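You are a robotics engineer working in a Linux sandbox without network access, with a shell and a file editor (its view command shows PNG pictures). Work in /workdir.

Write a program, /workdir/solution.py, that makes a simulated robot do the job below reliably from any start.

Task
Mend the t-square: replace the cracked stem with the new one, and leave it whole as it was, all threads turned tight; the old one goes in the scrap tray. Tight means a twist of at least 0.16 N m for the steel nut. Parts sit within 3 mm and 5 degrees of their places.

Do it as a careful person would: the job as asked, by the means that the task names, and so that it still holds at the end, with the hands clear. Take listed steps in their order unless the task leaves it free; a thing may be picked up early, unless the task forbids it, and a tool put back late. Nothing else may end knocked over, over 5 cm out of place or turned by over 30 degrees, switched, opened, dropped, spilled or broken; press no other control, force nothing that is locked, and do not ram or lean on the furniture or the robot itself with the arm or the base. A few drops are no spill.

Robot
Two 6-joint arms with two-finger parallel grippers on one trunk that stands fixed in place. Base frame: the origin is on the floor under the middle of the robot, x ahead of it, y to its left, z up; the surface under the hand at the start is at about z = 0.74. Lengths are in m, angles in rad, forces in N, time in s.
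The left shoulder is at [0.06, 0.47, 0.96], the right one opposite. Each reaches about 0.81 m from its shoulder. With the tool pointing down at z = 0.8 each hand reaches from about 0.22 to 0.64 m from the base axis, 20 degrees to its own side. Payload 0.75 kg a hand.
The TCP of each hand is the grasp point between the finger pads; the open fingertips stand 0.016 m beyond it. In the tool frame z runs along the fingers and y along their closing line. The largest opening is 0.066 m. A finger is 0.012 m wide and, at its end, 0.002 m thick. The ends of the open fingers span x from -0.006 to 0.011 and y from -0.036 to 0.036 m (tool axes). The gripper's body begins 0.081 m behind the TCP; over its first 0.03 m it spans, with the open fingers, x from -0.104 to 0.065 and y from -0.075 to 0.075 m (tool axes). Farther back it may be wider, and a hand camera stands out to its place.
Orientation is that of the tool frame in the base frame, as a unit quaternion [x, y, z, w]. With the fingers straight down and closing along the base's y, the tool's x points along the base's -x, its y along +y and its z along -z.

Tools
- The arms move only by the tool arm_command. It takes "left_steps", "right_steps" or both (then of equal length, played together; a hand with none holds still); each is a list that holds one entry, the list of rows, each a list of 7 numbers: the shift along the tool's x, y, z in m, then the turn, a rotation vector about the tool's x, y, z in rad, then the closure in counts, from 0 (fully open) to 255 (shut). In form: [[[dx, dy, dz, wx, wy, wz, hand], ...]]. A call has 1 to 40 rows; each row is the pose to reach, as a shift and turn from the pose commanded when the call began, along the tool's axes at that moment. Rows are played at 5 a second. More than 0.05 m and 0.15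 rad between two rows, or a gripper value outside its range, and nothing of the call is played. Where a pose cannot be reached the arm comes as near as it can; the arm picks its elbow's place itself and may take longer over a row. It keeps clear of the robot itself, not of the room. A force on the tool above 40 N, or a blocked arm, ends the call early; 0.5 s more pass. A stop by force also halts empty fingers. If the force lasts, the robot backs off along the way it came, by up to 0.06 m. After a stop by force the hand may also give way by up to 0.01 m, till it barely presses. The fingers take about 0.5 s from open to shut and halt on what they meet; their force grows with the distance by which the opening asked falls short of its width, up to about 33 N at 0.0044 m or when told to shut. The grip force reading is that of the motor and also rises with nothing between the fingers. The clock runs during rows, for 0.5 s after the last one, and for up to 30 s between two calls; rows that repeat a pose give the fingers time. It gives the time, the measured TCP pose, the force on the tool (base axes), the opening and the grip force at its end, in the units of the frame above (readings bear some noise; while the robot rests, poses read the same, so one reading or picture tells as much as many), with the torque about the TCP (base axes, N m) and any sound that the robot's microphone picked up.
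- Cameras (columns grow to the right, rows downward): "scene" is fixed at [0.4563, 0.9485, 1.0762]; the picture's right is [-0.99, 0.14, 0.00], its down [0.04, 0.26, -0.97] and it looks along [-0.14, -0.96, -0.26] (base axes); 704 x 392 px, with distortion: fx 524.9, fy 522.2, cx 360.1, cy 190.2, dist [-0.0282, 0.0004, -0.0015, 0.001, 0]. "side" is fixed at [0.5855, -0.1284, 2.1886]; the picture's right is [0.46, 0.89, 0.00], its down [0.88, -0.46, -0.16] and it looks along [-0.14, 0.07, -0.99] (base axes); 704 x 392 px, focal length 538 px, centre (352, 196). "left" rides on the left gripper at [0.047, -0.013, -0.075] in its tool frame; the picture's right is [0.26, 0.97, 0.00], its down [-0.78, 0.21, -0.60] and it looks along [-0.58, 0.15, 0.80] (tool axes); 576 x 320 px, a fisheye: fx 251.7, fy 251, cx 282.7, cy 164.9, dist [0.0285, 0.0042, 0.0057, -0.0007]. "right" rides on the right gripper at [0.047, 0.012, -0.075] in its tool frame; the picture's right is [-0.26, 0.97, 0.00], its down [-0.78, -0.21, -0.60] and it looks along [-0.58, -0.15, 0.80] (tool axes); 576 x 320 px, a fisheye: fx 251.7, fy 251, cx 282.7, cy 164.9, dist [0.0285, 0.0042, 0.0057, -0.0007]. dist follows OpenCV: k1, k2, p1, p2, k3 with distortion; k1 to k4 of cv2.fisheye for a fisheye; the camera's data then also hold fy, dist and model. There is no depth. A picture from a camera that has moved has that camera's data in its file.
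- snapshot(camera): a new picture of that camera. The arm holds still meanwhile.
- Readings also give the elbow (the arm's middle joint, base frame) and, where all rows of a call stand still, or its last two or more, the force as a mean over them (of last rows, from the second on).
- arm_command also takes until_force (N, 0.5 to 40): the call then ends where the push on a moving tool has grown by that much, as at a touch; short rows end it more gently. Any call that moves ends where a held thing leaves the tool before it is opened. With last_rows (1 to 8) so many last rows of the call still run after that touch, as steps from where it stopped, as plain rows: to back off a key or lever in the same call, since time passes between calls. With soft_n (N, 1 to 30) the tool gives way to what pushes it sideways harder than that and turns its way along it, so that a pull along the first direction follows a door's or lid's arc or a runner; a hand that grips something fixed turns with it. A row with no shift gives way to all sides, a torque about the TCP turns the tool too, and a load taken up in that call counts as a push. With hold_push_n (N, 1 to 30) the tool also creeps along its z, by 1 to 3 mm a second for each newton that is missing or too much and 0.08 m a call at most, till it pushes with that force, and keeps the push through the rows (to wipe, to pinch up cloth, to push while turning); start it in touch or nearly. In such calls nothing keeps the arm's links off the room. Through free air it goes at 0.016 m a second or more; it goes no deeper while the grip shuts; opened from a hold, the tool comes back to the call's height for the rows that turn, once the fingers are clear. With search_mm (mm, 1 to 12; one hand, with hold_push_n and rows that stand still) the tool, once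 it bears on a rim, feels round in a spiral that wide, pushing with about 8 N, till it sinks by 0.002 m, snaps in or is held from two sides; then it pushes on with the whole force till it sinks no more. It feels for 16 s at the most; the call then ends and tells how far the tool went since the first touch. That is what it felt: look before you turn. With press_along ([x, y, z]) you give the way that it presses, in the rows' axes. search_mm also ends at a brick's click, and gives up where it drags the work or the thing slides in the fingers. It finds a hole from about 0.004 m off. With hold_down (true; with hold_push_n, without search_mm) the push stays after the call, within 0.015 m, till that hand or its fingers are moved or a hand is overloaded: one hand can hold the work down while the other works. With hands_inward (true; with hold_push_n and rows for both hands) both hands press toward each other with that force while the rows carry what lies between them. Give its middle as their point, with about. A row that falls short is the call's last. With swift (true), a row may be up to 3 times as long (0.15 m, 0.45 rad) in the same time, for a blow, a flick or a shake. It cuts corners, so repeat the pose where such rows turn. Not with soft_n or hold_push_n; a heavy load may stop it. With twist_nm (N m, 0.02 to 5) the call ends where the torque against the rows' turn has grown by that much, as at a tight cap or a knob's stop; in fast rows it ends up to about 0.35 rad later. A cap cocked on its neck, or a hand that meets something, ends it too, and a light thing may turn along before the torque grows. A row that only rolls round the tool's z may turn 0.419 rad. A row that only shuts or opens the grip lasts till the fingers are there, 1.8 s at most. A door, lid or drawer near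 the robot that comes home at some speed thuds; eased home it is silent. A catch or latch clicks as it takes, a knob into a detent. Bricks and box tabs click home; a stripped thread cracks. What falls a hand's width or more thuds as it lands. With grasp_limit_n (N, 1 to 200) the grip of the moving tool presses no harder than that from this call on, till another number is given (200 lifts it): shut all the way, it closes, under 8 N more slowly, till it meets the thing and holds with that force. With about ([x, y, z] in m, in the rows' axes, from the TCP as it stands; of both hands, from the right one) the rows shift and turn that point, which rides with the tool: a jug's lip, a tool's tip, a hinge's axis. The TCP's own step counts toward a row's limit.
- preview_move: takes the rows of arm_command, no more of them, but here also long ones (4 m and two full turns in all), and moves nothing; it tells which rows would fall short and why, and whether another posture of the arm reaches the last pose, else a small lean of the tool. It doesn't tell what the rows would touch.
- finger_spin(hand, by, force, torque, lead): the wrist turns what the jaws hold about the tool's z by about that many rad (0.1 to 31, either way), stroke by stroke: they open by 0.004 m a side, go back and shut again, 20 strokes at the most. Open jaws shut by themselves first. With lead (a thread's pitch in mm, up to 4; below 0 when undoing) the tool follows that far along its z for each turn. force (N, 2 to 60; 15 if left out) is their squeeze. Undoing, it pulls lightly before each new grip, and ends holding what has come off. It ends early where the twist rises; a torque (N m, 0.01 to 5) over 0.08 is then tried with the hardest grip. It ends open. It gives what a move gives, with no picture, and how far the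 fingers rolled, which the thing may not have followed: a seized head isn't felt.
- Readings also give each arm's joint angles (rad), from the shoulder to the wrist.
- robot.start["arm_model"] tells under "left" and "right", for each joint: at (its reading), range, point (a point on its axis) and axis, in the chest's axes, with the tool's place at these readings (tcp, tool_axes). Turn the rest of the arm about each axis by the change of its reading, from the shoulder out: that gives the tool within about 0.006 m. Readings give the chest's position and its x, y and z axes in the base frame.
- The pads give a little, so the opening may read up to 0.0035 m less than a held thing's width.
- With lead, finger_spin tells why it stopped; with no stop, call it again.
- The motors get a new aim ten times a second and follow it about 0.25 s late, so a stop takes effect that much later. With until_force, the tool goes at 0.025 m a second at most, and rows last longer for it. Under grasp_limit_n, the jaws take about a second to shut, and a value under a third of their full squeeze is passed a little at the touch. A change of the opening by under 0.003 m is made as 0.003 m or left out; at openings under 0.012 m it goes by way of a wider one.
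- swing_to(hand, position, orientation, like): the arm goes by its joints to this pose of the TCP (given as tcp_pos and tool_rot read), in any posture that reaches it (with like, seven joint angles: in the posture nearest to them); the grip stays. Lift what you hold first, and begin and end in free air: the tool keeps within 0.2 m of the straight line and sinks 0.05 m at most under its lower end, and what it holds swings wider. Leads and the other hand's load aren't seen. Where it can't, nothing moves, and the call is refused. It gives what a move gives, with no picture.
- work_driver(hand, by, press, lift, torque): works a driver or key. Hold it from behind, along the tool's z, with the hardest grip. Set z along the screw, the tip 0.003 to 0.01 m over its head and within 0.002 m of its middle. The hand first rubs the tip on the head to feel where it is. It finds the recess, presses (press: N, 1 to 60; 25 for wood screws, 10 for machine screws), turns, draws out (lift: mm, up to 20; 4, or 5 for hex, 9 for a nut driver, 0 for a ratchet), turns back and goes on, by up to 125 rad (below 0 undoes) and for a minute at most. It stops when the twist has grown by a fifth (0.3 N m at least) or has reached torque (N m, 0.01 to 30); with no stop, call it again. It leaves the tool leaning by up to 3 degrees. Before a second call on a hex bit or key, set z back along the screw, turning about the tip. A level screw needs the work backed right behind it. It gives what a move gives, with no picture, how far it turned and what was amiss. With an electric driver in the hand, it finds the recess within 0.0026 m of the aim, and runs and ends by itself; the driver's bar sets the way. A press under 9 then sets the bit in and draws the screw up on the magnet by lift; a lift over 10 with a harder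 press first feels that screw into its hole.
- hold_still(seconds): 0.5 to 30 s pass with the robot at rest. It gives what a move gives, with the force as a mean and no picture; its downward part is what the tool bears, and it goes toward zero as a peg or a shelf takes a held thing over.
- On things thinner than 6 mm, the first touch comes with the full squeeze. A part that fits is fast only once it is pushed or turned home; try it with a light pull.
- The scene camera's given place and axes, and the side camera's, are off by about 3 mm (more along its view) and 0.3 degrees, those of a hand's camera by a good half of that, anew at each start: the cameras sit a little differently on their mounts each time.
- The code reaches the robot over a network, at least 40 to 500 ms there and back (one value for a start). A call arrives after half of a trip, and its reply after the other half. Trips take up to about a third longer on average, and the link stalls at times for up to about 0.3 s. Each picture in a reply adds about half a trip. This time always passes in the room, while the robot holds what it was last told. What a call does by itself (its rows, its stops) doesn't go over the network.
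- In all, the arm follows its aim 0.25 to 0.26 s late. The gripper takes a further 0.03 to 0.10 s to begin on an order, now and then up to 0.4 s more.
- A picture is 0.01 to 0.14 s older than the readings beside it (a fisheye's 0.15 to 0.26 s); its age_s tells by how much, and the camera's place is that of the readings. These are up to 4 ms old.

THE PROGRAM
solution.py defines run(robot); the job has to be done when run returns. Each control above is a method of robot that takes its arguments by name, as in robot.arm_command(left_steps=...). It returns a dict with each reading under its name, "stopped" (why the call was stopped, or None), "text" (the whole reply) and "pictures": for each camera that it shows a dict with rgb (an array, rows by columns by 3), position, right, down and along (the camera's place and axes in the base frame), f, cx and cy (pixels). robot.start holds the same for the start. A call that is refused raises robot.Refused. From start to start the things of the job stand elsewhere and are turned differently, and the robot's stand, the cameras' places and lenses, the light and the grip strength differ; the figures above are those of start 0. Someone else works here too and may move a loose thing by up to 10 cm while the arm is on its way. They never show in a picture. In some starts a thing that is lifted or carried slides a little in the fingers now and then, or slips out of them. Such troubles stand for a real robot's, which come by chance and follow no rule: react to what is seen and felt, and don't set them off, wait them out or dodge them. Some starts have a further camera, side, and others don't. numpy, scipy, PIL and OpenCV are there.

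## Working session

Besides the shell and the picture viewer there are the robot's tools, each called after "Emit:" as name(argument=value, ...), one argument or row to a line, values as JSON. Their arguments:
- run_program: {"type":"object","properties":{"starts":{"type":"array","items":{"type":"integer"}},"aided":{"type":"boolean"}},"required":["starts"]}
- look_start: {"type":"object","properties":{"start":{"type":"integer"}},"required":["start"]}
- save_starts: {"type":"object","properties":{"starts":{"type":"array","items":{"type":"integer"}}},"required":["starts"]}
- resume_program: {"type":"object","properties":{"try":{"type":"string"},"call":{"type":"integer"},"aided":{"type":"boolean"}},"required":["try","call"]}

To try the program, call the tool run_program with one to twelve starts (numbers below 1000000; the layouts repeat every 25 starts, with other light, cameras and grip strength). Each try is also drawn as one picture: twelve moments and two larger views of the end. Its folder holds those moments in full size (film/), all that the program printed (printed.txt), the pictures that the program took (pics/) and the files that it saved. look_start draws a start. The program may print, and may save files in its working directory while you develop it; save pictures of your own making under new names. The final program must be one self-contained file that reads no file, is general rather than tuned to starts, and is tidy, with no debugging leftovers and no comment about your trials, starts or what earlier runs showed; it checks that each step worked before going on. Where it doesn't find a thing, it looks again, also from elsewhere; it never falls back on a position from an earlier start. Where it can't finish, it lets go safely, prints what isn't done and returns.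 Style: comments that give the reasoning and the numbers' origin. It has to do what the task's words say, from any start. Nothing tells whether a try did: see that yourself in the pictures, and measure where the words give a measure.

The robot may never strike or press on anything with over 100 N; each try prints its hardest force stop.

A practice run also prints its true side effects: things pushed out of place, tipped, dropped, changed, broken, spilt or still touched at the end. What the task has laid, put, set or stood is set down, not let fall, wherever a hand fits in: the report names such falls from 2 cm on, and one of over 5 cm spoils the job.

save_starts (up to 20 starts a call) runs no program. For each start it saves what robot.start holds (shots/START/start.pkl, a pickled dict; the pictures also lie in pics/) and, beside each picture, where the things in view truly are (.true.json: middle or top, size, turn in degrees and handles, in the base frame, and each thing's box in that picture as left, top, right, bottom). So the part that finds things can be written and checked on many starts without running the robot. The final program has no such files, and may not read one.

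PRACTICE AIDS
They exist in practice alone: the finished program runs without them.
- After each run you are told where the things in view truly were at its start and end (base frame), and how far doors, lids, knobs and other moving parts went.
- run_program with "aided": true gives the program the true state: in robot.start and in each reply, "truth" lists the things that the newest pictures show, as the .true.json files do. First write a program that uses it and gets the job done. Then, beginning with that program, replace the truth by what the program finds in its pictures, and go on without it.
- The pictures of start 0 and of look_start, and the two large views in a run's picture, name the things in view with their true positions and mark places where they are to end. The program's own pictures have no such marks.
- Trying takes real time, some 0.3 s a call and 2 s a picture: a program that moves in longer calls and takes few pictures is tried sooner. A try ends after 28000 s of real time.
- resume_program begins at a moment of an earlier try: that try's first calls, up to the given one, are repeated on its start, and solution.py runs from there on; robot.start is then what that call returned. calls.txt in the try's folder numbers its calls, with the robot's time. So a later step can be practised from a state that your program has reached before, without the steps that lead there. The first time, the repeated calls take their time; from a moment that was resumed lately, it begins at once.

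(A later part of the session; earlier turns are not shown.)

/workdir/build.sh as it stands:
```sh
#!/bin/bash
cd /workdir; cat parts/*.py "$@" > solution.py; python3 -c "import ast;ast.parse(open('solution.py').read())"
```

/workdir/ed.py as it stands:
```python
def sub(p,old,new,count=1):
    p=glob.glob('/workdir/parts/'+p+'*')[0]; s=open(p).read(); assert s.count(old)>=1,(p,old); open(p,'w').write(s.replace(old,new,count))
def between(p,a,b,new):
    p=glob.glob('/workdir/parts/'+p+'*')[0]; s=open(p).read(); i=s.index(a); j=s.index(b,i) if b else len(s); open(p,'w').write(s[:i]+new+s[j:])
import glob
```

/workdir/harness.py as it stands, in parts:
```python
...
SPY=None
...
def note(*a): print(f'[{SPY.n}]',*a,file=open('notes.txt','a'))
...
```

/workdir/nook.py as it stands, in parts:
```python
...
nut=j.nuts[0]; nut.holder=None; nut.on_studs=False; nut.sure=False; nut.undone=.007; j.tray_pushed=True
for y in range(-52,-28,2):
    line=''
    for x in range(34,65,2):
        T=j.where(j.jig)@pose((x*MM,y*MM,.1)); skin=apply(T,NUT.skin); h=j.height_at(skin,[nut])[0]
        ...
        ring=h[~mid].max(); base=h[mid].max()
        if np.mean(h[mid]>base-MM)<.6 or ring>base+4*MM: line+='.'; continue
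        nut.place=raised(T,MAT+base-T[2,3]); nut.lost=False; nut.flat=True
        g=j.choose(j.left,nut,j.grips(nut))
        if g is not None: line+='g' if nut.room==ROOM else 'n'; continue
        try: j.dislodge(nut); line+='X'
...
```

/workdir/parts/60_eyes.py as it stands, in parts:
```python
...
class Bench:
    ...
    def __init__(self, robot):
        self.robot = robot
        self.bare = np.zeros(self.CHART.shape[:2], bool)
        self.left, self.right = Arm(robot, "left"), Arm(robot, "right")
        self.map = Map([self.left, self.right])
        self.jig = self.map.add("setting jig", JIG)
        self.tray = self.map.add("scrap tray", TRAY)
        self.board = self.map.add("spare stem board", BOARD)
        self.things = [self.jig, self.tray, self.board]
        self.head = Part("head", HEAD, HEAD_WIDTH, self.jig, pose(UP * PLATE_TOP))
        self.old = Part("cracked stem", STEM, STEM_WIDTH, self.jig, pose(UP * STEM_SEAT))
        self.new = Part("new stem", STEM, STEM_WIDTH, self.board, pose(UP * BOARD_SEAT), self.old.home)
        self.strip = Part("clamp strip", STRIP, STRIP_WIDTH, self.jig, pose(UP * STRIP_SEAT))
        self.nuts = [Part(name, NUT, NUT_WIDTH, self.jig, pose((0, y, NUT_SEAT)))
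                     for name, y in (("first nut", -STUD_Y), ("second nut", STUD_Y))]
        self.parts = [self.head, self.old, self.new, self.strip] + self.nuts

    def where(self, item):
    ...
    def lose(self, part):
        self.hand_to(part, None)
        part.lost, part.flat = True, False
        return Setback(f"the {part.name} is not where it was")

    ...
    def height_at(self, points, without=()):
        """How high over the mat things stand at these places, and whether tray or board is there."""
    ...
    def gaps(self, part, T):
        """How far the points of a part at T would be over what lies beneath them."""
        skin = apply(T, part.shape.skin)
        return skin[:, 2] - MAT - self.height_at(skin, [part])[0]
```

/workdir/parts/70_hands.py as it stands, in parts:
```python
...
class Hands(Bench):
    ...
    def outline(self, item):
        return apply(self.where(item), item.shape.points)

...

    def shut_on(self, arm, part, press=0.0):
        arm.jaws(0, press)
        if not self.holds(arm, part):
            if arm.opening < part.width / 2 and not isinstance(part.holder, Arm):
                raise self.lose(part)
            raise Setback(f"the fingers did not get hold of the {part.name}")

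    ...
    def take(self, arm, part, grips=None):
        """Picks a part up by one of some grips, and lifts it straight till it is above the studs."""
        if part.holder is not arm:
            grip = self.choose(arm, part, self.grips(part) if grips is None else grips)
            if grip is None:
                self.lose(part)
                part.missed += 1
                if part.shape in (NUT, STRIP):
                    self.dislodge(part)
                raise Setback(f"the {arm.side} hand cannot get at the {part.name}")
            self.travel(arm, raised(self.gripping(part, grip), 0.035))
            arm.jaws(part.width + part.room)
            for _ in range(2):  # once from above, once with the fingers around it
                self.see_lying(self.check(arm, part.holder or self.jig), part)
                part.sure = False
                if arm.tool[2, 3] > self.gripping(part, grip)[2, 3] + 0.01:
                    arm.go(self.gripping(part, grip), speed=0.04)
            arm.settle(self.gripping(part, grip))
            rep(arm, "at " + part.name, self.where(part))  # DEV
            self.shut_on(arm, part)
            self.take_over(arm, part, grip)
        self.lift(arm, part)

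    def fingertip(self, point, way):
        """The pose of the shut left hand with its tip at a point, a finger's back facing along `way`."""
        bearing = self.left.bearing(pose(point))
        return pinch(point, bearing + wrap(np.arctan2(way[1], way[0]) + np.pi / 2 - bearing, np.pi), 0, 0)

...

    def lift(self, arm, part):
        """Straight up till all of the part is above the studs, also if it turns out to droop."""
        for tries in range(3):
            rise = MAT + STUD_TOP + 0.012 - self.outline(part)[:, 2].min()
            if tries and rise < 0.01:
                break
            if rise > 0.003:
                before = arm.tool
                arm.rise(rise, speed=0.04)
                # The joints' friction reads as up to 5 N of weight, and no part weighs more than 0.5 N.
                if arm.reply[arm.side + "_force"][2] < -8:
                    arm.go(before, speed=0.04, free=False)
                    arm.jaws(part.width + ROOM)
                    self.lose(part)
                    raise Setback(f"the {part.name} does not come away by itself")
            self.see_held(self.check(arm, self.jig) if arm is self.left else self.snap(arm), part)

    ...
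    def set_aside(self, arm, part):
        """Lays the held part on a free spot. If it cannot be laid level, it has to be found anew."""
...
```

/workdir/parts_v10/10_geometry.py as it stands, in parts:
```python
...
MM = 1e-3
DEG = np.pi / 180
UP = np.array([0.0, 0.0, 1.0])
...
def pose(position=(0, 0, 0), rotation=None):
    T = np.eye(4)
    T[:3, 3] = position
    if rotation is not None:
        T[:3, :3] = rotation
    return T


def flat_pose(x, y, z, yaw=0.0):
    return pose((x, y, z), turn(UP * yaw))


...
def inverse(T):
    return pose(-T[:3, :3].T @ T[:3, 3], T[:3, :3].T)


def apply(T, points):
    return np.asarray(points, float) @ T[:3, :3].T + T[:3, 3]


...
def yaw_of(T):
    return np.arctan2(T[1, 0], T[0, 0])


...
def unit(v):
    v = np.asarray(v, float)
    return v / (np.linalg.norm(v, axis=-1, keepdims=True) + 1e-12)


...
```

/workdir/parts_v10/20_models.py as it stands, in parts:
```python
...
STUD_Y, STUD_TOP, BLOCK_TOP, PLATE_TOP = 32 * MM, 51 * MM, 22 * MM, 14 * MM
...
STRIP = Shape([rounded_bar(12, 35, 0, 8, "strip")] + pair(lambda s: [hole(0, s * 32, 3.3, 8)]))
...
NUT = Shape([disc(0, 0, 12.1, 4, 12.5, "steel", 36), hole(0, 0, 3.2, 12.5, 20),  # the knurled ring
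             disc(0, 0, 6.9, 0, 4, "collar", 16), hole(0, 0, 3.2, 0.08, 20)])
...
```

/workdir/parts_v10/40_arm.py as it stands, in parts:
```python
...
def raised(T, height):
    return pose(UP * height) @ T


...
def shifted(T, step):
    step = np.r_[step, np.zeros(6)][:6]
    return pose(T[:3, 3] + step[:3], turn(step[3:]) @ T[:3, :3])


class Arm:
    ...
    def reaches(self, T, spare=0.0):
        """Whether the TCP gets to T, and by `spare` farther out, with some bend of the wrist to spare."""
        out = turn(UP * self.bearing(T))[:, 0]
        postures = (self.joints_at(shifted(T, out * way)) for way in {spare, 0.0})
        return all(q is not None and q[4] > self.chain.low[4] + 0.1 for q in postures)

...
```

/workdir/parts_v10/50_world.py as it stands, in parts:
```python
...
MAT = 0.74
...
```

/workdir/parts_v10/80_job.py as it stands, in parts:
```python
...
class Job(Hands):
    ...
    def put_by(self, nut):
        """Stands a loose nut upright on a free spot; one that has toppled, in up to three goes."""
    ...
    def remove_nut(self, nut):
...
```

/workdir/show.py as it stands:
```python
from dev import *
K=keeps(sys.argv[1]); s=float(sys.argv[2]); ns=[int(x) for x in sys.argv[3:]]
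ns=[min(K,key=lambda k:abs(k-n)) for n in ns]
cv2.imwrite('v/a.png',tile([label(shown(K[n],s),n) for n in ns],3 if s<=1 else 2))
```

```bash
cd /workdir; cat > /tmp/e.py <<'EOF'
import sys; sys.path.insert(0,'/workdir')
from ed import *
between('70','            end = flat_pose(*middle + way * length','                useless = ','''            end = flat_pose(*middle + way * length, yaw) @ pose(-part.shape.middle)
            part.place = end = raised(end, -self.gaps(part, end).min())
            passed = (shifted(T, way * x) for x in np.linspace(0.01, length, 6))
            hands = (self.fingertip(tip + way * x, way) for x in (0, length))
            # It has to end on the jig, or else well behind the table's front edge.
            if (tip[2] < top + highest and (end[2, 3] > MAT + 5 * MM or end[0, 3] > 0.34)
                    and all(self.gaps(part, place).min() > -3 * MM for place in passed)
                    and all(self.left.reaches(hand, self.SPARE) for hand in hands)):
''')
EOF
python3 /tmp/e.py; timeout 560 python3 nook.py 3 msn
cat > nooks.py <<'EOF'


# ======== nook tests
TRUTH={}
_snap=Job.snap
def snap(self,arm):
    v=_snap(self,arm); TRUTH.update({t['name']:t for t in SPY.seen if 'centre' in t}); return v
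Job.snap=snap
def rel():
    J=TRUTH.get('setting jig')
    if not J: return
    Tj=flat_pose(*J['centre'][:2],MAT,J['yaw']*DEG)@pose((-0.14,0,0))
    return [(apply(inverse(Tj),t['centre'])*1e3,t['tilt']) for t in SPY.seen if 'centre' in t and 'nut' in t['name']]
_shove=Job.shove
def shove(self,point,way,press=0.0):
    note('SHOVE',apply(inverse(self.where(self.jig)),point)*1e3,way@self.where(self.jig)[:3,:3]*1e3,press,rel()); _shove(self,point,way,press)
    self.snap(self.left); note('SHOVED',rel())
Job.shove=shove
_regain=Job.regain
def regain(self,item):
    _regain(self,item); note('REGAIN',item.name,(inverse(self.where(self.jig))@self.where(item))[:3,3]*1e3,item.flat,'TRUE',rel())
Job.regain=regain
_take_over=Job.take_over
def take_over(self,arm,part,grip):
    note('TAKEN',part.name,part.room,(inverse(self.where(self.jig))@self.where(part))[:3,3]*1e3); _take_over(self,arm,part,grip)
Job.take_over=take_over
def into(self,target):
    nut,arm=self.nuts[0],self.left
    self.take(arm,nut)
    old=Job.free_place
    def fp(self,arm,part): return self.where(self.jig)@flat_pose(0.075,-0.058,PLATE_TOP,yaw_of(self.where(part))-yaw_of(self.where(self.jig)))
    Job.free_place=fp
    try: self.set_aside(arm,nut)
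    finally: Job.free_place=old
    J=self.where(self.jig); a=self.where(nut)[:3,3]; b=apply(J,(*np.array(target)*MM,PLATE_TOP)); way=unit(b-a)
    _shove(self,a-way*0.019+UP*0.007,b-a+way*0.004)
    nut.place=pose((*np.array(target)*MM,PLATE_TOP)); self.snap(arm); note('INTO',target,rel()); self.lose(nut)
def steps(self):
    out=[("first",lambda: self.remove_nut(self.nuts[0]))]
    for t in ((40,-44),(44,-35),(50,-34),(41,-40),(54,-30)):
        out+=[("into",lambda t=t: into(self,t)),("out",lambda: self.put_by(self.nuts[0]))]
    return out
Job.steps=steps
EOF
./build.sh harness.py nooks.py
```

```text
 -52 ..gggggggggggggg
 -50 ..gggggggggggggg
 -48 ..gggggggggggggg
 -46 ..gggggggggggggg
 -44 ..nnnggggggggggg
 -42 ..nnnngggggggggg
 -40 ..ddnnnggggggggg
 -38 ...ddnnngggggggg
 -36 ....dddngggggggg
 -34 ....ddddnngggggg
 -32 .....ddddnnggggg
 -30 ................
```

Emit:
run_program(
  starts=[11,3,18,15],
  aided=true,
)

```text
start 11: the program ran to its end; ended at 605 s after 409 calls; force stops 0; side effects: none; picture: runs/043_start11/film.png
truly, at the start (base frame, m): setting jig middle [0.537, 0.007, 0.754], turned -83.0 degrees; walnut square head middle [0.521, 0.146, 0.772], turned -83.0 degrees; new stem middle [0.455, -0.302, 0.762], turned -174.0 degrees; clamp strip middle [0.521, 0.146, 0.777], turned -83.0 degrees; steel nut middle [0.489, 0.142, 0.787], turned -83.0 degrees; steel nut middle [0.553, 0.15, 0.787], turned -83.0 degrees; cracked stem middle [0.536, 0.013, 0.771], turned -83.0 degrees; scrap tray top [0.489, 0.32, 0.744], turned -2.0 degrees; spare stem board middle [0.455, -0.302, 0.75], turned -174.0 degrees; scrap tray middle [0.489, 0.32, 0.755], turned -2.0 degrees
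truly, at the end (base frame, m): setting jig middle [0.537, 0.007, 0.754], turned -83.0 degrees; walnut square head middle [0.522, 0.144, 0.778], turned -82.0 degrees; new stem middle [0.455, -0.302, 0.762], turned -174.0 degrees; clamp strip middle [0.522, 0.144, 0.782], turned -82.0 degrees; steel nut middle [0.473, 0.079, 0.76], turned 119.0 degrees; steel nut middle [0.555, 0.149, 0.79], turned -82.0 degrees; cracked stem middle [0.541, 0.011, 0.774], turned -82.0 degrees; scrap tray top [0.489, 0.32, 0.744], turned -2.0 degrees; spare stem board middle [0.455, -0.302, 0.75], turned -174.0 degrees; scrap tray middle [0.489, 0.32, 0.755], turned -2.0 degrees
setback: the left hand cannot get at the first nut
the t-square is mended

start 3: the program ran to its end; ended at 662 s after 395 calls; force stops 0; side effects: none; picture: runs/043_start3/film.png
truly, at the start (base frame, m): setting jig middle [0.376, 0.011, 0.754], turned -81.0 degrees; walnut square head middle [0.353, 0.149, 0.772], turned -81.0 degrees; new stem middle [0.463, -0.27, 0.762], turned 178.0 degrees; clamp strip middle [0.353, 0.149, 0.777], turned -81.0 degrees; steel nut middle [0.321, 0.144, 0.787], turned -81.0 degrees; steel nut middle [0.384, 0.155, 0.787], turned -81.0 degrees; cracked stem middle [0.375, 0.017, 0.771], turned -81.0 degrees; scrap tray top [0.504, 0.302, 0.744], turned 2.0 degrees; spare stem board middle [0.463, -0.27, 0.75], turned 178.0 degrees; scrap tray middle [0.504, 0.302, 0.755], turned 2.0 degrees
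truly, at the end (base frame, m): setting jig middle [0.376, 0.011, 0.754], turned -81.0 degrees; walnut square head middle [0.353, 0.149, 0.772], turned -81.0 degrees; new stem middle [0.463, -0.27, 0.762], turned 178.0 degrees; clamp strip middle [0.353, 0.149, 0.777], turned -81.0 degrees; steel nut middle [0.307, 0.076, 0.76], turned -157.0 degrees; steel nut middle [0.385, 0.154, 0.787], turned -81.0 degrees; cracked stem middle [0.375, 0.017, 0.771], turned -81.0 degrees; scrap tray top [0.504, 0.302, 0.744], turned 2.0 degrees; spare stem board middle [0.463, -0.27, 0.75], turned 178.0 degrees; scrap tray middle [0.504, 0.302, 0.755], turned 2.0 degrees
setback: the left hand cannot get at the first nut
setback: the left hand cannot get at the first nut
the t-square is mended

start 18: the program ran to its end; ended at 670 s after 456 calls; force stops 1, the hardest at 56 N; side effects: none; picture: runs/043_start18/film.png
truly, at the start (base frame, m): setting jig middle [0.455, -0.051, 0.754], turned -77.0 degrees; walnut square head middle [0.424, 0.086, 0.772], turned -77.0 degrees; new stem middle [0.527, -0.359, 0.762], turned -177.0 degrees; clamp strip middle [0.424, 0.086, 0.777], turned -77.0 degrees; steel nut middle [0.393, 0.079, 0.787], turned -77.0 degrees; steel nut middle [0.456, 0.093, 0.787], turned -77.0 degrees; cracked stem middle [0.454, -0.045, 0.771], turned -77.0 degrees; scrap tray top [0.509, 0.285, 0.744], turned -8.0 degrees; spare stem board middle [0.527, -0.359, 0.75], turned -177.0 degrees; scrap tray middle [0.509, 0.285, 0.755], turned -8.0 degrees
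truly, at the end (base frame, m): setting jig middle [0.455, -0.051, 0.754], turned -77.0 degrees; walnut square head middle [0.425, 0.085, 0.772], turned -77.0 degrees; new stem middle [0.527, -0.359, 0.762], turned -177.0 degrees; clamp strip middle [0.425, 0.085, 0.777], turned -77.0 degrees; steel nut middle [0.384, 0.013, 0.76], turned 35.0 degrees; steel nut middle [0.456, 0.092, 0.787], turned -77.0 degrees; cracked stem middle [0.455, -0.046, 0.771], turned -77.0 degrees; scrap tray top [0.509, 0.285, 0.744], turned -8.0 degrees; scrap tray middle [0.509, 0.285, 0.755], turned -8.0 degrees; spare stem board middle [0.527, -0.359, 0.75], turned -177.0 degrees
setback: the left hand cannot get at the first nut
setback: the left arm did not get there (stopped in row 2 (left hand): the force on the tool passed its limit at 56 N (the readings are from after the stop); the commanded pose is now the measured one)
setback: the first nut is not where it was
the t-square is mended

start 15: the program ran to its end; ended at 624 s after 421 calls; force stops 0; side effects: none; picture: runs/043_start15/film.png
truly, at the start (base frame, m): setting jig middle [0.426, 0.015, 0.754], turned -104.0 degrees; walnut square head middle [0.461, 0.15, 0.772], turned -104.0 degrees; new stem middle [0.467, -0.305, 0.762], turned 175.0 degrees; clamp strip middle [0.461, 0.15, 0.777], turned -104.0 degrees; steel nut middle [0.43, 0.158, 0.787], turned -104.0 degrees; steel nut middle [0.492, 0.142, 0.787], turned -104.0 degrees; cracked stem middle [0.428, 0.021, 0.771], turned -104.0 degrees; scrap tray top [0.448, 0.321, 0.744], turned 6.0 degrees; spare stem board middle [0.467, -0.305, 0.75], turned 175.0 degrees; scrap tray middle [0.448, 0.321, 0.755], turned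 6.0 degrees
truly, at the end (base frame, m): setting jig middle [0.426, 0.015, 0.754], turned -104.0 degrees; walnut square head middle [0.462, 0.149, 0.778], turned -104.0 degrees; new stem middle [0.467, -0.305, 0.762], turned 175.0 degrees; clamp strip middle [0.463, 0.149, 0.782], turned -104.0 degrees; steel nut middle [0.388, 0.106, 0.76], turned 124.0 degrees; steel nut middle [0.494, 0.141, 0.79], turned -104.0 degrees; cracked stem middle [0.43, 0.019, 0.774], turned -104.0 degrees; scrap tray top [0.448, 0.321, 0.744], turned 6.0 degrees; scrap tray middle [0.448, 0.321, 0.755], turned 6.0 degrees; spare stem board middle [0.467, -0.305, 0.75], turned 175.0 degrees
setback: the left hand cannot get at the first nut
setback: the left arm did not get there (stopped in row 5 (left hand): the held thing left the tool; the commanded pose is now the measured one)
setback: the left arm did not get there (stopped in row 7 (left hand): the held thing left the tool; the commanded pose is now the measured one)
the t-square is mended
```

```bash
cd /workdir; for s in 11 3 18 15; do echo == $s; grep -E "INTO|REGAIN|TAKEN|SHOVE|SETBACK|TEXT" runs/043_start$s/notes.txt | sed 's/array//g' | cut -c1-230; done
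```

```text
== 11
[109] TAKEN first nut 0.015 [  0. -32.  47.]
[129] TAKEN first nut 0.015 [ 66.24 -55.87  13.24]
[150] INTO (40, -44) [(([ 1.08,  0.94, 32.  ]), 0), (([ 44.33, -40.64,  20.  ]), 0), (([ 1.01, 33.19, 47.  ]), 0)]
[155] REGAIN first nut [ 43.18 -41.62  14.  ] True TRUE [(([ 1.08,  0.94, 32.  ]), 0), (([ 44.33, -40.64,  20.  ]), 0), (([ 1.01, 33.19, 47.  ]), 0)]
[164] TAKEN first nut 0.015 [ 43.26 -41.62  12.75]
[183] TAKEN first nut 0.015 [ 64.97 -58.67  13.28]
[203] INTO (44, -35) [(([ 1.08,  0.94, 32.  ]), 0), (([ 48.41, -32.08,  20.  ]), 0), (([ 1.01, 33.19, 47.  ]), 0)]
[208] REGAIN first nut [ 47.85 -32.16  14.02] True TRUE [(([ 1.08,  0.94, 32.  ]), 0), (([ 48.41, -32.08,  20.  ]), 0), (([ 1.01, 33.19, 47.  ]), 0)]
[208] SHOVE [ 47.64 -34.15  28.54] [ -2.41 -22.87   0.  ] 0.007 [(([ 1.08,  0.94, 32.  ]), 0), (([ 48.41, -32.08,  20.  ]), 0), (([ 1.01, 33.19, 47.  ]), 0)]
[218] SHOVED [(([ 1.08,  0.94, 32.  ]), 0), (([ 44.11, -50.69,  20.  ]), 0), (([ 1.01, 33.19, 47.  ]), 0)]
[218] SETBACK the left hand cannot get at the first nut
[224] REGAIN first nut [ 43.99 -51.98  14.  ] True TRUE [(([ 1.08,  0.94, 32.  ]), 0), (([ 44.11, -50.69,  20.  ]), 0), (([ 1.01, 33.19, 47.  ]), 0)]
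[233] TAKEN first nut 0.015 [ 44.65 -52.03  12.81]
[251] TAKEN first nut 0.015 [ 60.62 -55.43  13.4 ]
[271] INTO (50, -34) [(([ 0.09,  1.06, 32.  ]), 0), (([ 52.26, -33.56,  20.  ]), 0), (([ 1.01, 33.19, 47.  ]), 0)]
[276] REGAIN first nut [ 52.11 -34.1   14.  ] True TRUE [(([ 0.09,  1.06, 32.  ]), 0), (([ 52.26, -33.56,  20.  ]), 0), (([ 1.01, 33.19, 47.  ]), 0)]
[284] TAKEN first nut 0.0075 [ 51.65 -34.22  12.77]
[305] TAKEN first nut 0.015 [ 58.21 -56.96  13.3 ]
[327] INTO (41, -40) [(([ 0.09,  1.06, 32.  ]), 0), (([ 42.35, -40.4 ,  20.  ]), 0), (([ 1.01, 33.19, 47.  ]), 0)]
[332] REGAIN first nut [ 42.31 -40.36  14.  ] True TRUE [(([ 0.09,  1.06, 32.  ]), 0), (([ 42.35, -40.4 ,  20.  ]), 0), (([ 1.01, 33.19, 47.  ]), 0)]
[340] TAKEN first nut 0.0075 [ 41.99 -40.77  12.86]
[359] TAKEN first nut 0.015 [ 60.7 -56.6  13.4]
[380] INTO (54, -30) [(([ 0.09,  1.06, 32.  ]), 0), (([ 57.71, -30.2 ,  20.  ]), 0), (([ 1.01, 33.19, 47.  ]), 0)]
[385] REGAIN first nut [ 57.6  -30.03  16.63] False TRUE [(([ 0.09,  1.06, 32.  ]), 0), (([ 57.71, -30.2 ,  20.  ]), 0), (([ 1.01, 33.19, 47.  ]), 0)]
[396] TAKEN first nut 0.015 [ 56.88 -29.27  13.17]
== 3
[104] TAKEN first nut 0.015 [  0. -32.  47.]
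[122] TAKEN first nut 0.015 [ 62.33 -57.44  13.51]
[141] INTO (40, -44) [(([ 0.1 , -1.13, 32.  ]), 0), (([ 42.55, -46.33,  20.  ]), 0), (([ 0.17, 31.26, 47.  ]), 0)]
[146] REGAIN first nut [ 40.41 -45.11  14.  ] True TRUE [(([ 0.1 , -1.13, 32.  ]), 0), (([ 42.55, -46.33,  20.  ]), 0), (([ 0.17, 31.26, 47.  ]), 0)]
[153] TAKEN first nut 0.015 [ 41.23 -45.13  13.35]
[172] TAKEN first nut 0.015 [ 63.91 -57.94  13.56]
[191] INTO (44, -35) [(([ 0.1 , -1.13, 32.  ]), 0), (([ 47.08, -36.92,  20.  ]), 0), (([ 0.17, 31.26, 47.  ]), 0)]
[196] REGAIN first nut [ 46.57 -35.17  14.  ] True TRUE [(([ 0.1 , -1.13, 32.  ]), 0), (([ 47.08, -36.92,  20.  ]), 0), (([ 0.17, 31.26, 47.  ]), 0)]
[196] SHOVE [ 46.25 -37.14  28.52] [ -3.62 -22.71   0.  ] 0.007 [(([ 0.1 , -1.13, 32.  ]), 0), (([ 47.08, -36.92,  20.  ]), 0), (([ 0.17, 31.26, 47.  ]), 0)]
[205] SHOVED [(([ 0.1 , -1.13, 32.  ]), 0), (([ 44.58, -52.72,  20.  ]), 0), (([ 0.17, 31.26, 47.  ]), 0)]
[205] SETBACK the left hand cannot get at the first nut
[211] REGAIN first nut [ 43.57 -52.09  14.  ] True TRUE [(([ 0.1 , -1.13, 32.  ]), 0), (([ 44.58, -52.72,  20.  ]), 0), (([ 0.17, 31.26, 47.  ]), 0)]
[219] TAKEN first nut 0.015 [ 44.16 -52.44  13.27]
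[237] TAKEN first nut 0.015 [ 64.32 -57.29  13.64]
[255] INTO (50, -34) [(([ 0.1 , -1.13, 32.  ]), 0), (([ 52.49, -34.74,  20.  ]), 0), (([ 0.17, 31.26, 47.  ]), 0)]
[260] REGAIN first nut [ 52.04 -34.15  14.  ] True TRUE [(([ 0.1 , -1.13, 32.  ]), 0), (([ 52.49, -34.74,  20.  ]), 0), (([ 0.17, 31.26, 47.  ]), 0)]
[268] TAKEN first nut 0.0075 [ 51.61 -34.44  13.29]
[285] TAKEN first nut 0.015 [ 64.75 -58.25  13.55]
[304] INTO (41, -40) [(([ 0.1 , -1.13, 32.  ]), 0), (([ 43.8 , -38.42,  20.  ]), 0), (([ 0.17, 31.26, 47.  ]), 0)]
[309] REGAIN first nut [ 42.86 -37.61  14.  ] True TRUE [(([ 0.1 , -1.13, 32.  ]), 0), (([ 43.8 , -38.42,  20.  ]), 0), (([ 0.17, 31.26, 47.  ]), 0)]
[309] SHOVE [ 42.53 -39.58  28.52] [ -3.76 -22.69   0.  ] 0.007 [(([ 0.1 , -1.13, 32.  ]), 0), (([ 43.8 , -38.42,  20.  ]), 0), (([ 0.17, 31.26, 47.  ]), 0)]
[318] SHOVED [(([ 0.1 , -1.13, 32.  ]), 0), (([ 41.98, -56.36,  20.  ]), 0), (([ 0.17, 31.26, 47.  ]), 0)]
[318] SETBACK the left hand cannot get at the first nut
[324] REGAIN first nut [ 41.5  -55.56  14.  ] True TRUE [(([ 0.1 , -1.13, 32.  ]), 0), (([ 41.98, -56.36,  20.  ]), 0), (([ 0.17, 31.26, 47.  ]), 0)]
[332] TAKEN first nut 0.015 [ 41.58 -55.97  13.6 ]
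[350] TAKEN first nut 0.015 [ 63.71 -56.36  13.67]
[368] INTO (54, -30) [(([ 0.1 , -1.13, 32.  ]), 0), (([ 54.78, -33.08,  20.  ]), 0), (([ 0.17, 31.26, 47.  ]), 0)]
[373] REGAIN first nut [ 54.54 -32.63  14.02] True TRUE [(([ 0.1 , -1.13, 32.  ]), 0), (([ 54.78, -33.08,  20.  ]), 0), (([ 0.17, 31.26, 47.  ]), 0)]
[381] TAKEN first nut 0.0075 [ 54.47 -32.79  13.18]
== 18
[115] TAKEN first nut 0.015 [ -0. -32.  47.]
[136] TAKEN first nut 0.015 [ 62.75 -60.82  13.82]
[154] INTO (40, -44) [(([-0.24,  1.59, 32.  ]), 0), (([ 43.53, -44.44,  20.  ]), 0), (([-0.08, 33.37, 47.  ]), 0)]
[159] REGAIN first nut [ 43.05 -44.98  14.  ] True TRUE [(([-0.24,  1.59, 32.  ]), 0), (([ 43.53, -44.44,  20.  ]), 0), (([-0.08, 33.37, 47.  ]), 0)]
[168] TAKEN first nut 0.015 [ 42.97 -45.13  12.9 ]
[191] TAKEN first nut 0.015 [-68.43 -16.11  -1.03]
[212] INTO (44, -35) [(([-0.24,  1.59, 32.  ]), 0), (([ 46.75, -34.92,  20.  ]), 0), (([-0.08, 33.37, 47.  ]), 0)]
[217] REGAIN first nut [ 46.76 -35.96  14.  ] True TRUE [(([-0.24,  1.59, 32.  ]), 0), (([ 46.75, -34.92,  20.  ]), 0), (([-0.08, 33.37, 47.  ]), 0)]
[217] SHOVE [ 46.33 -37.91  28.52] [ -4.9  -22.47   0.  ] 0.007 [(([-0.24,  1.59, 32.  ]), 0), (([ 46.75, -34.92,  20.  ]), 0), (([-0.08, 33.37, 47.  ]), 0)]
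[228] SHOVED [(([-0.24,  1.59, 32.  ]), 0), (([ 42.71, -52.46,  20.  ]), 0), (([-0.08, 33.37, 47.  ]), 0)]
[228] SETBACK the left hand cannot get at the first nut
[234] REGAIN first nut [ 42.8  -53.69  14.  ] True TRUE [(([-0.24,  1.59, 32.  ]), 0), (([ 42.71, -52.46,  20.  ]), 0), (([-0.08, 33.37, 47.  ]), 0)]
[243] TAKEN first nut 0.015 [ 43.55 -54.1   13.52]
[262] TAKEN first nut 0.015 [ 64.14 -57.11  13.69]
[280] INTO (50, -34) [(([-0.24,  1.59, 32.  ]), 0), (([ 52.08, -34.1 ,  20.  ]), 0), (([-0.08, 33.37, 47.  ]), 0)]
[285] REGAIN first nut [ 52.69 -34.87  14.  ] True TRUE [(([-0.24,  1.59, 32.  ]), 0), (([ 52.08, -34.1 ,  20.  ]), 0), (([-0.08, 33.37, 47.  ]), 0)]
[293] TAKEN first nut 0.015 [ 52.09 -34.64  13.42]
[313] TAKEN first nut 0.015 [ 62.76 -56.57  14.  ]
[339] INTO (41, -40) [(([-0.24,  1.59, 32.  ]), 0), (([ 45.41, -40.77,  20.  ]), 0), (([-0.08, 33.37, 47.  ]), 0)]
[344] REGAIN first nut [ 45.95 -41.27  14.  ] True TRUE [(([-0.24,  1.59, 32.  ]), 0), (([ 45.41, -40.77,  20.  ]), 0), (([-0.08, 33.37, 47.  ]), 0)]
[353] TAKEN first nut 0.015 [ 45.38 -41.14  13.16]
[372] TAKEN first nut 0.015 [ 63.91 -55.97  13.77]
[397] INTO (54, -30) [(([-0.24,  1.59, 32.  ]), 0), (([ 55.15, -29.67,  20.  ]), 0), (([-0.08, 33.37, 47.  ]), 0)]
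[402] REGAIN first nut [ 54.52 -32.3   14.75] False TRUE [(([-0.24,  1.59, 32.  ]), 0), (([ 55.15, -29.67,  20.  ]), 0), (([-0.08, 33.37, 47.  ]), 0)]
[419] TEXT arm_command stops so far: 1, the hardest at 56 N
[419] TEXT arm_command stopped in row 2 (left hand): the force on the tool passed its limit at 56 N (the readings are from after the stop); the commanded pose is now the measured one
[419] SETBACK the left arm did not get there (stopped in row 2 (left hand): the force on the tool passed its limit at 56 N (the readings are from after the stop); the commanded pose is now the measured one)
[420] TEXT arm_command stops so far: 1, the hardest at 56 N
[421] TEXT arm_command stops so far: 1, the hardest at 56 N
[422] TEXT arm_command stops so far: 1, the hardest at 56 N
[423] TEXT arm_command stops so far: 1, the hardest at 56 N
[424] TEXT arm_command stops so far: 1, the hardest at 56 N
[425] SETBACK the first nut is not where it was
[426] TEXT arm_command stops so far: 1, the hardest at 56 N
[427] TEXT arm_command stops so far: 1, the hardest at 56 N
[428] TEXT arm_command stops so far: 1, the hardest at 56 N
[430] TEXT arm_command stops so far: 1, the hardest at 56 N
[431] REGAIN first nut [ 72.22 -32.19  14.02] True TRUE [(([ 0.74,  1.36, 32.  ]), 0), (([ 72.16, -31.55,  20.  ]), 0), (([ 0.89, 33.14, 47.  ]), 0)]
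[432] TEXT arm_command stops so far: 1, the hardest at 56 N
[433] TEXT arm_command stops so far: 1, the hardest at 56 N
[435] TEXT arm_command stops so far: 1, the hardest at 56 N
[437] TEXT arm_command stops so far: 1, the hardest at 56 N
[438] TEXT arm_command stops so far: 1, the hardest at 56 N
[439] TEXT arm_command stops so far: 1, the hardest at 56 N
[440] TEXT arm_command stops so far: 1, the hardest at 56 N
[441] TEXT arm_command stops so far: 1, the hardest at 56 N
[442] TEXT arm_command stops so far: 1, the hardest at 56 N
[442] TAKEN first nut 0.015 [ 71.36 -32.16  12.93]
[443] TEXT arm_command stops so far: 1, the hardest at 56 N
[445] TEXT arm_command stops so far: 1, the hardest at 56 N
[446] TEXT arm_command stops so far: 1, the hardest at 56 N
[447] TEXT arm_command stops so far: 1, the hardest at 56 N
[449] TEXT arm_command stops so far: 1, the hardest at 56 N
[450] TEXT arm_command stops so far: 1, the hardest at 56 N
[451] TEXT arm_command stops so far: 1, the hardest at 56 N
[453] TEXT arm_command stops so far: 1, the hardest at 56 N
[454] TEXT arm_command stops so far: 1, the hardest at 56 N
[455] TEXT arm_command stops so far: 1, the hardest at 56 N
[456] TEXT arm_command stops so far: 1, the hardest at 56 N
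== 15
[108] TAKEN first nut 0.015 [  0. -32.  47.]
[126] TAKEN first nut 0.015 [ 63.36 -56.06  13.63]
[144] INTO (40, -44) [(([ 0.3 ,  2.27, 32.  ]), 0), (([ 41.75, -44.08,  20.  ]), 0), (([ 0.56, 34.29, 47.  ]), 0)]
[149] REGAIN first nut [ 40.57 -47.74  14.  ] True TRUE [(([ 0.3 ,  2.27, 32.  ]), 0), (([ 41.75, -44.08,  20.  ]), 0), (([ 0.56, 34.29, 47.  ]), 0)]
[157] TAKEN first nut 0.015 [ 41.08 -45.15  12.73]
[175] TAKEN first nut 0.015 [ 60.99 -62.48  13.39]
[193] INTO (44, -35) [(([ 0.3 ,  2.27, 32.  ]), 0), (([ 45.39, -33.9 ,  20.  ]), 0), (([ 0.56, 34.29, 47.  ]), 0)]
[198] REGAIN first nut [ 45.15 -35.08  14.  ] True TRUE [(([ 0.3 ,  2.27, 32.  ]), 0), (([ 45.39, -33.9 ,  20.  ]), 0), (([ 0.56, 34.29, 47.  ]), 0)]
[198] SHOVE [ 45.67 -37.01  28.52] [  5.95 -22.22   0.  ] 0.007 [(([ 0.3 ,  2.27, 32.  ]), 0), (([ 45.39, -33.9 ,  20.  ]), 0), (([ 0.56, 34.29, 47.  ]), 0)]
[207] SHOVED [(([ 0.3 ,  2.27, 32.  ]), 0), (([ 49.5 , -50.39,  20.  ]), 0), (([ 0.56, 34.29, 47.  ]), 0)]
[207] SETBACK the left hand cannot get at the first nut
[213] REGAIN first nut [ 49.2  -52.52  14.  ] True TRUE [(([ 0.3 ,  2.27, 32.  ]), 0), (([ 49.5 , -50.39,  20.  ]), 0), (([ 0.56, 34.29, 47.  ]), 0)]
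[220] TAKEN first nut 0.015 [ 49.08 -52.24  13.33]
[237] TAKEN first nut 0.015 [ 61.89 -62.44  13.7 ]
[255] INTO (50, -34) [(([ 0.3 ,  2.27, 32.  ]), 0), (([ 54.12, -31.72,  20.  ]), 0), (([ 0.56, 34.29, 47.  ]), 0)]
[260] REGAIN first nut [ 54.03 -32.64  14.02] True TRUE [(([ 0.3 ,  2.27, 32.  ]), 0), (([ 54.12, -31.72,  20.  ]), 0), (([ 0.56, 34.29, 47.  ]), 0)]
[275] TAKEN first nut 0.0075 [ 53.41 -32.43  12.88]
[276] TEXT arm_command stopped in row 5 (left hand): the held thing left the tool; the commanded pose is now the measured one
[276] SETBACK the left arm did not get there (stopped in row 5 (left hand): the held thing left the tool; the commanded pose is now the measured one)
[284] REGAIN first nut [ 54.49 -39.64  14.  ] True TRUE [(([ 0.3 ,  2.27, 32.  ]), 0), (([ 54.85, -38.75,  20.  ]), 0), (([ 0.56, 34.29, 47.  ]), 0)]
[292] TAKEN first nut 0.015 [ 54.48 -39.64  13.31]
[310] TAKEN first nut 0.015 [ 61.52 -61.51  13.7 ]
[328] INTO (41, -40) [(([ 0.3 ,  2.27, 32.  ]), 0), (([ 41.51, -38.99,  20.  ]), 0), (([ 0.56, 34.29, 47.  ]), 0)]
[333] REGAIN first nut [ 41.72 -39.68  14.  ] True TRUE [(([ 0.3 ,  2.27, 32.  ]), 0), (([ 41.51, -38.99,  20.  ]), 0), (([ 0.56, 34.29, 47.  ]), 0)]
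[340] TAKEN first nut 0.0075 [ 41.56 -40.05  13.26]
[341] TEXT arm_command stopped in row 7 (left hand): the held thing left the tool; the commanded pose is now the measured one
[341] SETBACK the left arm did not get there (stopped in row 7 (left hand): the held thing left the tool; the commanded pose is now the measured one)
[349] REGAIN first nut [ 42.44 -41.19  14.  ] True TRUE [(([ 0.3 ,  2.27, 32.  ]), 0), (([ 42.72, -39.71,  20.  ]), 0), (([ 0.56, 34.29, 47.  ]), 0)]
[357] TAKEN first nut 0.015 [ 42.15 -40.89  13.15]
[375] TAKEN first nut 0.015 [ 61.21 -62.18  13.56]
[393] INTO (54, -30) [(([ 0.3 ,  2.27, 32.  ]), 0), (([ 55.58, -29.29,  20.  ]), 0), (([ 0.56, 34.29, 47.  ]), 0)]
[398] REGAIN first nut [ 57.73 -32.7   15.87] False TRUE [(([ 0.3 ,  2.27, 32.  ]), 0), (([ 55.58, -29.29,  20.  ]), 0), (([ 0.56, 34.29, 47.  ]), 0)]
[407] TAKEN first nut 0.0075 [ 57.66 -33.11  14.47]
```

```bash
cd /workdir; cp parts_v10/60_eyes.py parts/60_eyes.py; python3 - <<'EOF'
import sys; sys.path.insert(0,'/workdir')
from ed import *
new=open('parts/70_hands.py').read(); i=new.index('    def shove(self'); j=new.index('    def lift(self'); block=new[i:j]
open('parts/70_hands.py','w').write(open('parts_v10/70_hands.py').read())
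between('70','    def shove(self','    def lift(self',block)
sub('70','''    def shut_on(self''','''    def covered(self, part):
        """Whether a fallen nut or strip lies under a stem's edge, and would lift that with it."""
        rim = self.outline(part)
        over = MAT + self.height_at(rim, [part, self.head])[0].max() - rim[:, 2].max()
        return part.shape in (NUT, STRIP) and not part.on_studs and over > 3 * MM

    def shut_on(self''')
sub('70','''            if grip is None:
                self.lose(part)''','''            if grip is None or self.covered(part) and part.missed < 3:
                self.lose(part)''')
EOF
diff parts_v10/70_hands.py parts/70_hands.py | head -30
sed -i "s/if g is not None: line+='g' if nut.room==ROOM else 'n'; continue/if g is not None and not j.covered(nut): line+='g'; continue/; s/if np.mean(h\[mid\]>base-MM)<.6 or ring>base+4\*MM: line+='.'; continue/base=PLATE_TOP\n        if np.mean(h>base+4*MM)>.08 or x<39: line+='.'; continue/; s/range(-52,-28,2)/range(-52,-24,2)/; s/range(34,65,2)/range(38,75,2)/" nook.py
(timeout 560 python3 nook.py 11 m > o1.txt 2>&1 &) ; timeout 560 python3 nook.py 3 msn > o2.txt 2>&1; sleep 8; paste o1.txt o2.txt
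```

```text
234a235,240
>     def covered(self, part):
>         """Whether a fallen nut or strip lies under a stem's edge, and would lift that with it."""
>         rim = self.outline(part)
>         over = MAT + self.height_at(rim, [part, self.head])[0].max() - rim[:, 2].max()
>         return part.shape in (NUT, STRIP) and not part.on_studs and over > 3 * MM
> 
252c258
<             if grip is None:
---
>             if grip is None or self.covered(part) and part.missed < 3:
276c282,283
<     def shove(self, point, way):
---
>     def shove(self, point, way, press=0.0):
>         """Moves the shut fingertip from a point along a way, commanded lower by `press`."""
283c290
<         arm.go(shifted(T, way), speed=0.025, free=False)
---
>         arm.go(raised(T, -press), shifted(raised(T, -press), way), speed=0.025, free=False)
290c297,298
<         itself is pushed, which also makes it fall flat if it leans or stands on edge.
---
>         itself is pushed, which also makes it fall flat if it leans or stands on edge. Out of a nook,
>         where no finger gets behind it, it is dragged by its top.
299c307
<         T, middle, pushes = self.where(part), outline.mean(0), []
---
>         T, middle, top, pushes = self.where(part), outline.mean(0), outline[:, 2].max(), []
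301c309,310
 -52 .gggggggggggggggggg	 -52 .gggggggggggggggggg
 -50 .gggggggggggggggggg	 -50 .gggggggggggggggggg
 -48 .gggggggggggggggggg	 -48 .gggggggggggggggggg
 -46 .gggggggggggggggggg	 -46 .gggggggggggggggggg
 -44 .gggggggggggggggggg	 -44 .gggggggggggggggggg
 -42 .gggggggggggggggggg	 -42 .gggggggggggggggggg
 -40 .dddggggggggggggggg	 -40 .dggggggggggggggggg
 -38 .ddddgggggggggggggg	 -38 .dddddggggggggggggg
 -36 .ddddddgggggggggggg	 -36 .dddddggggggggggggg
 -34 .dddddddddddddddddX	 -34 .dddddddddddddddddp
 -32 ..dddddddddddddXXXX	 -32 ..ddddddddddddddddd
 -30 ...................	 -30 ...................
 -28 ...................	 -28 ...................
 -26 ...................	 -26 ...................
```

```bash
cd /workdir; awk -F'[][]' '$2>=368 && $2<=412' runs/042_start211/notes.txt | sed 's/array//g' | cut -c1-190 | grep -v "^\[[0-9]*\] look" | head -50; python3 show.py 042_start211 1 380 386 395 404 2>&1 | tail -3
```

```text
[370] see new stem 0.90 0.90 0.10 e0.68 252 [ 0.02 -0.02  0.02] [0.05 0.03 0.01]
[370]    over studs [0.33 0.87 7.03] [ 0.38  0.09 -0.12] [2.3, -1.8, -1.3]
[372] see new stem 0.86 0.86 0.14 e0.62 235 [-0.03  0.04  0.08] [-0.11  0.07 -0.02]
[372]    over studs [ 0.52 -0.18  0.35] [-0.2   0.19 -0.16] [-4.7, 3.3, 2.6]
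[374] see new stem 0.87 0.87 0.13 e0.65 241 [-0.03  0.01  0.74] [-0.01  0.84  0.02]
[374]    over studs [-0.99 -0.48  0.14] [-0.44  1.36  0.47] [-4.3, 2.7, 0.0]
[376] see new stem 0.89 0.89 0.11 e0.70 222 [-0.02 -0.03  0.07] [0.08 0.04 0.01]
[376]    over studs [-0.12 -0.07  8.87] [-0.19  1.15 -0.03] [2.9, -0.5, -3.1]
[380] see new stem 0.92 0.92 0.08 e0.82 98 [-0.11  0.03 -0.03] [ 0.01  0.4  -0.06]
[380]    over studs [ 0.21 -0.19  5.83] [0.23 0.36 0.  ] [-1.4, 1.3, -1.0]
[382] see new stem 0.89 0.89 0.11 e0.91 40 [ 0.   -0.13  0.49] [0.06 0.64 0.06]
[382]    over studs [-0.19 -0.72  0.48] [-0.01  1.34 -0.05] [-5.5, 4.6, 1.8]
[384] see new stem 1.00 1.00 0.00 e0.80 19 [-0.12 -0.16  0.28] [0.08 0.02 0.25]
[384]    over studs [-2.25 -0.71 -0.84] [-0.08  1.7   0.37] [-4.2, 4.6, 1.0]
[386] see new stem 0.00 0.00 0.00 e0.00 0 [0. 0. 0.] [ 0. -0.  0.]
[386]    over studs [-1.38 -0.47 -1.17] [-0.01  1.4   0.13] [-0.9, 1.1, 2.5]
[388] see new stem 0.00 0.00 0.00 e0.00 0 [0. 0. 0.] [0. 0. 0.]
[388]    over studs [-0.07 -0.06  7.42] [0.04 1.06 0.05] [2.8, -2.5, -3.5]
[392] see new stem 0.00 0.00 0.00 e0.00 0 [0. 0. 0.] [-0.  0. -0.]
[392]    over studs [0.06 0.31 4.54] [-0.1  -0.02 -0.08] [-4.1, 2.4, -2.0]
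[394] see new stem 0.00 0.00 0.00 e0.00 0 [0. 0. 0.] [-0.  0.  0.]
[394]    over studs [ 0.55  0.13 -0.84] [-0.37 -0.01 -0.06] [-4.2, 3.3, 2.6]
[396] see new stem 0.00 0.00 0.00 e0.00 0 [0. 0. 0.] [0. 0. 0.]
[396]    over studs [-2.06  0.18 -4.06] [-0.62  0.57  0.52] [-2.7, 1.6, 0.5]
[397] lowering t=564.5 tcp [49.2  1.5 60.3] tilt [16.3 -0.6] j6 -0.94 w 0.0432 F [-9.4, 8.8, 10.2] Mz -0.05 g 23.4  
[399] see new stem 0.00 0.00 0.00 e0.00 0 [0. 0. 0.] [-0. -0. -0.]
[399]    over studs [-2.57 -0.95 -9.63] [-0.95  0.64 -0.18] [-1.9, 3.6, -1.1]
[399] STIR new stem 18.573708808643755 13.371596744545268 [-1.9, 3.6, -1.1] []
[399] lowering t=570.3 tcp [47.4 -0.9 54.6] tilt [15.8 -1.3] j6 -0.95 w 0.0432 F [-1.9, 3.6, -1.1] Mz -0.05 g 23.7  
[400] lowering t=572.9 tcp [49.   1.1 48.7] tilt [16.1 -0.8] j6 -0.94 w 0.0432 F [-3.6, 4.2, 4.2] Mz 0.0 g 23.9  
[401] lowering t=574.1 tcp [49.1  1.4 48.5] tilt [16.2 -0.7] j6 -0.95 w 0.0432 F [-8.0, 9.5, 10.3] Mz -0.09 g 23.9  
[403] see new stem 0.00 0.00 0.00 e0.00 0 [0. 0. 0.] [ 0.  0. -0.]
[403]    over studs [ -0.01  -1.06 -21.5 ] [-1.12  0.7  -0.1 ] [2.4, -0.5, 1.5]
[403] STIR new stem 6.889803722854439 1.5043374397856433 [2.4, -0.5, 1.5] []
[403] lowering t=579.8 tcp [49.9 -0.9 42.7] tilt [15.7 -1.4] j6 -0.95 w 0.0432 F [2.4, -0.5, 1.5] Mz -0.06 g 23.9  
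[404] lowering t=582.1 tcp [50.4  1.2 42.3] tilt [16.1 -0.8] j6 -0.95 w 0.0432 F [3.5, -1.8, -0.8] Mz 0.0 g 24.1  
[405] see new stem 0.00 0.00 0.00 e0.00 0 [0. 0. 0.] [ 0.  0. -0.]
[405]    over studs [  0.44   0.55 -22.4 ] [-0.62  0.33  0.33] [3.5, -1.8, -0.8]
[408] see new stem 0.92 0.91 0.08 e0.76 265 [-0.24  1.18  0.15] [ 0.17 -0.14  0.04]
[408] confirm new stem [-0.24  1.18  0.15]
[408] checkpoint s5
[412] see clamp strip 0.75 0.50 0.00 e0.74 75 [-0.82  0.9  -1.44] [-0.19 -0.   -0.08]
```

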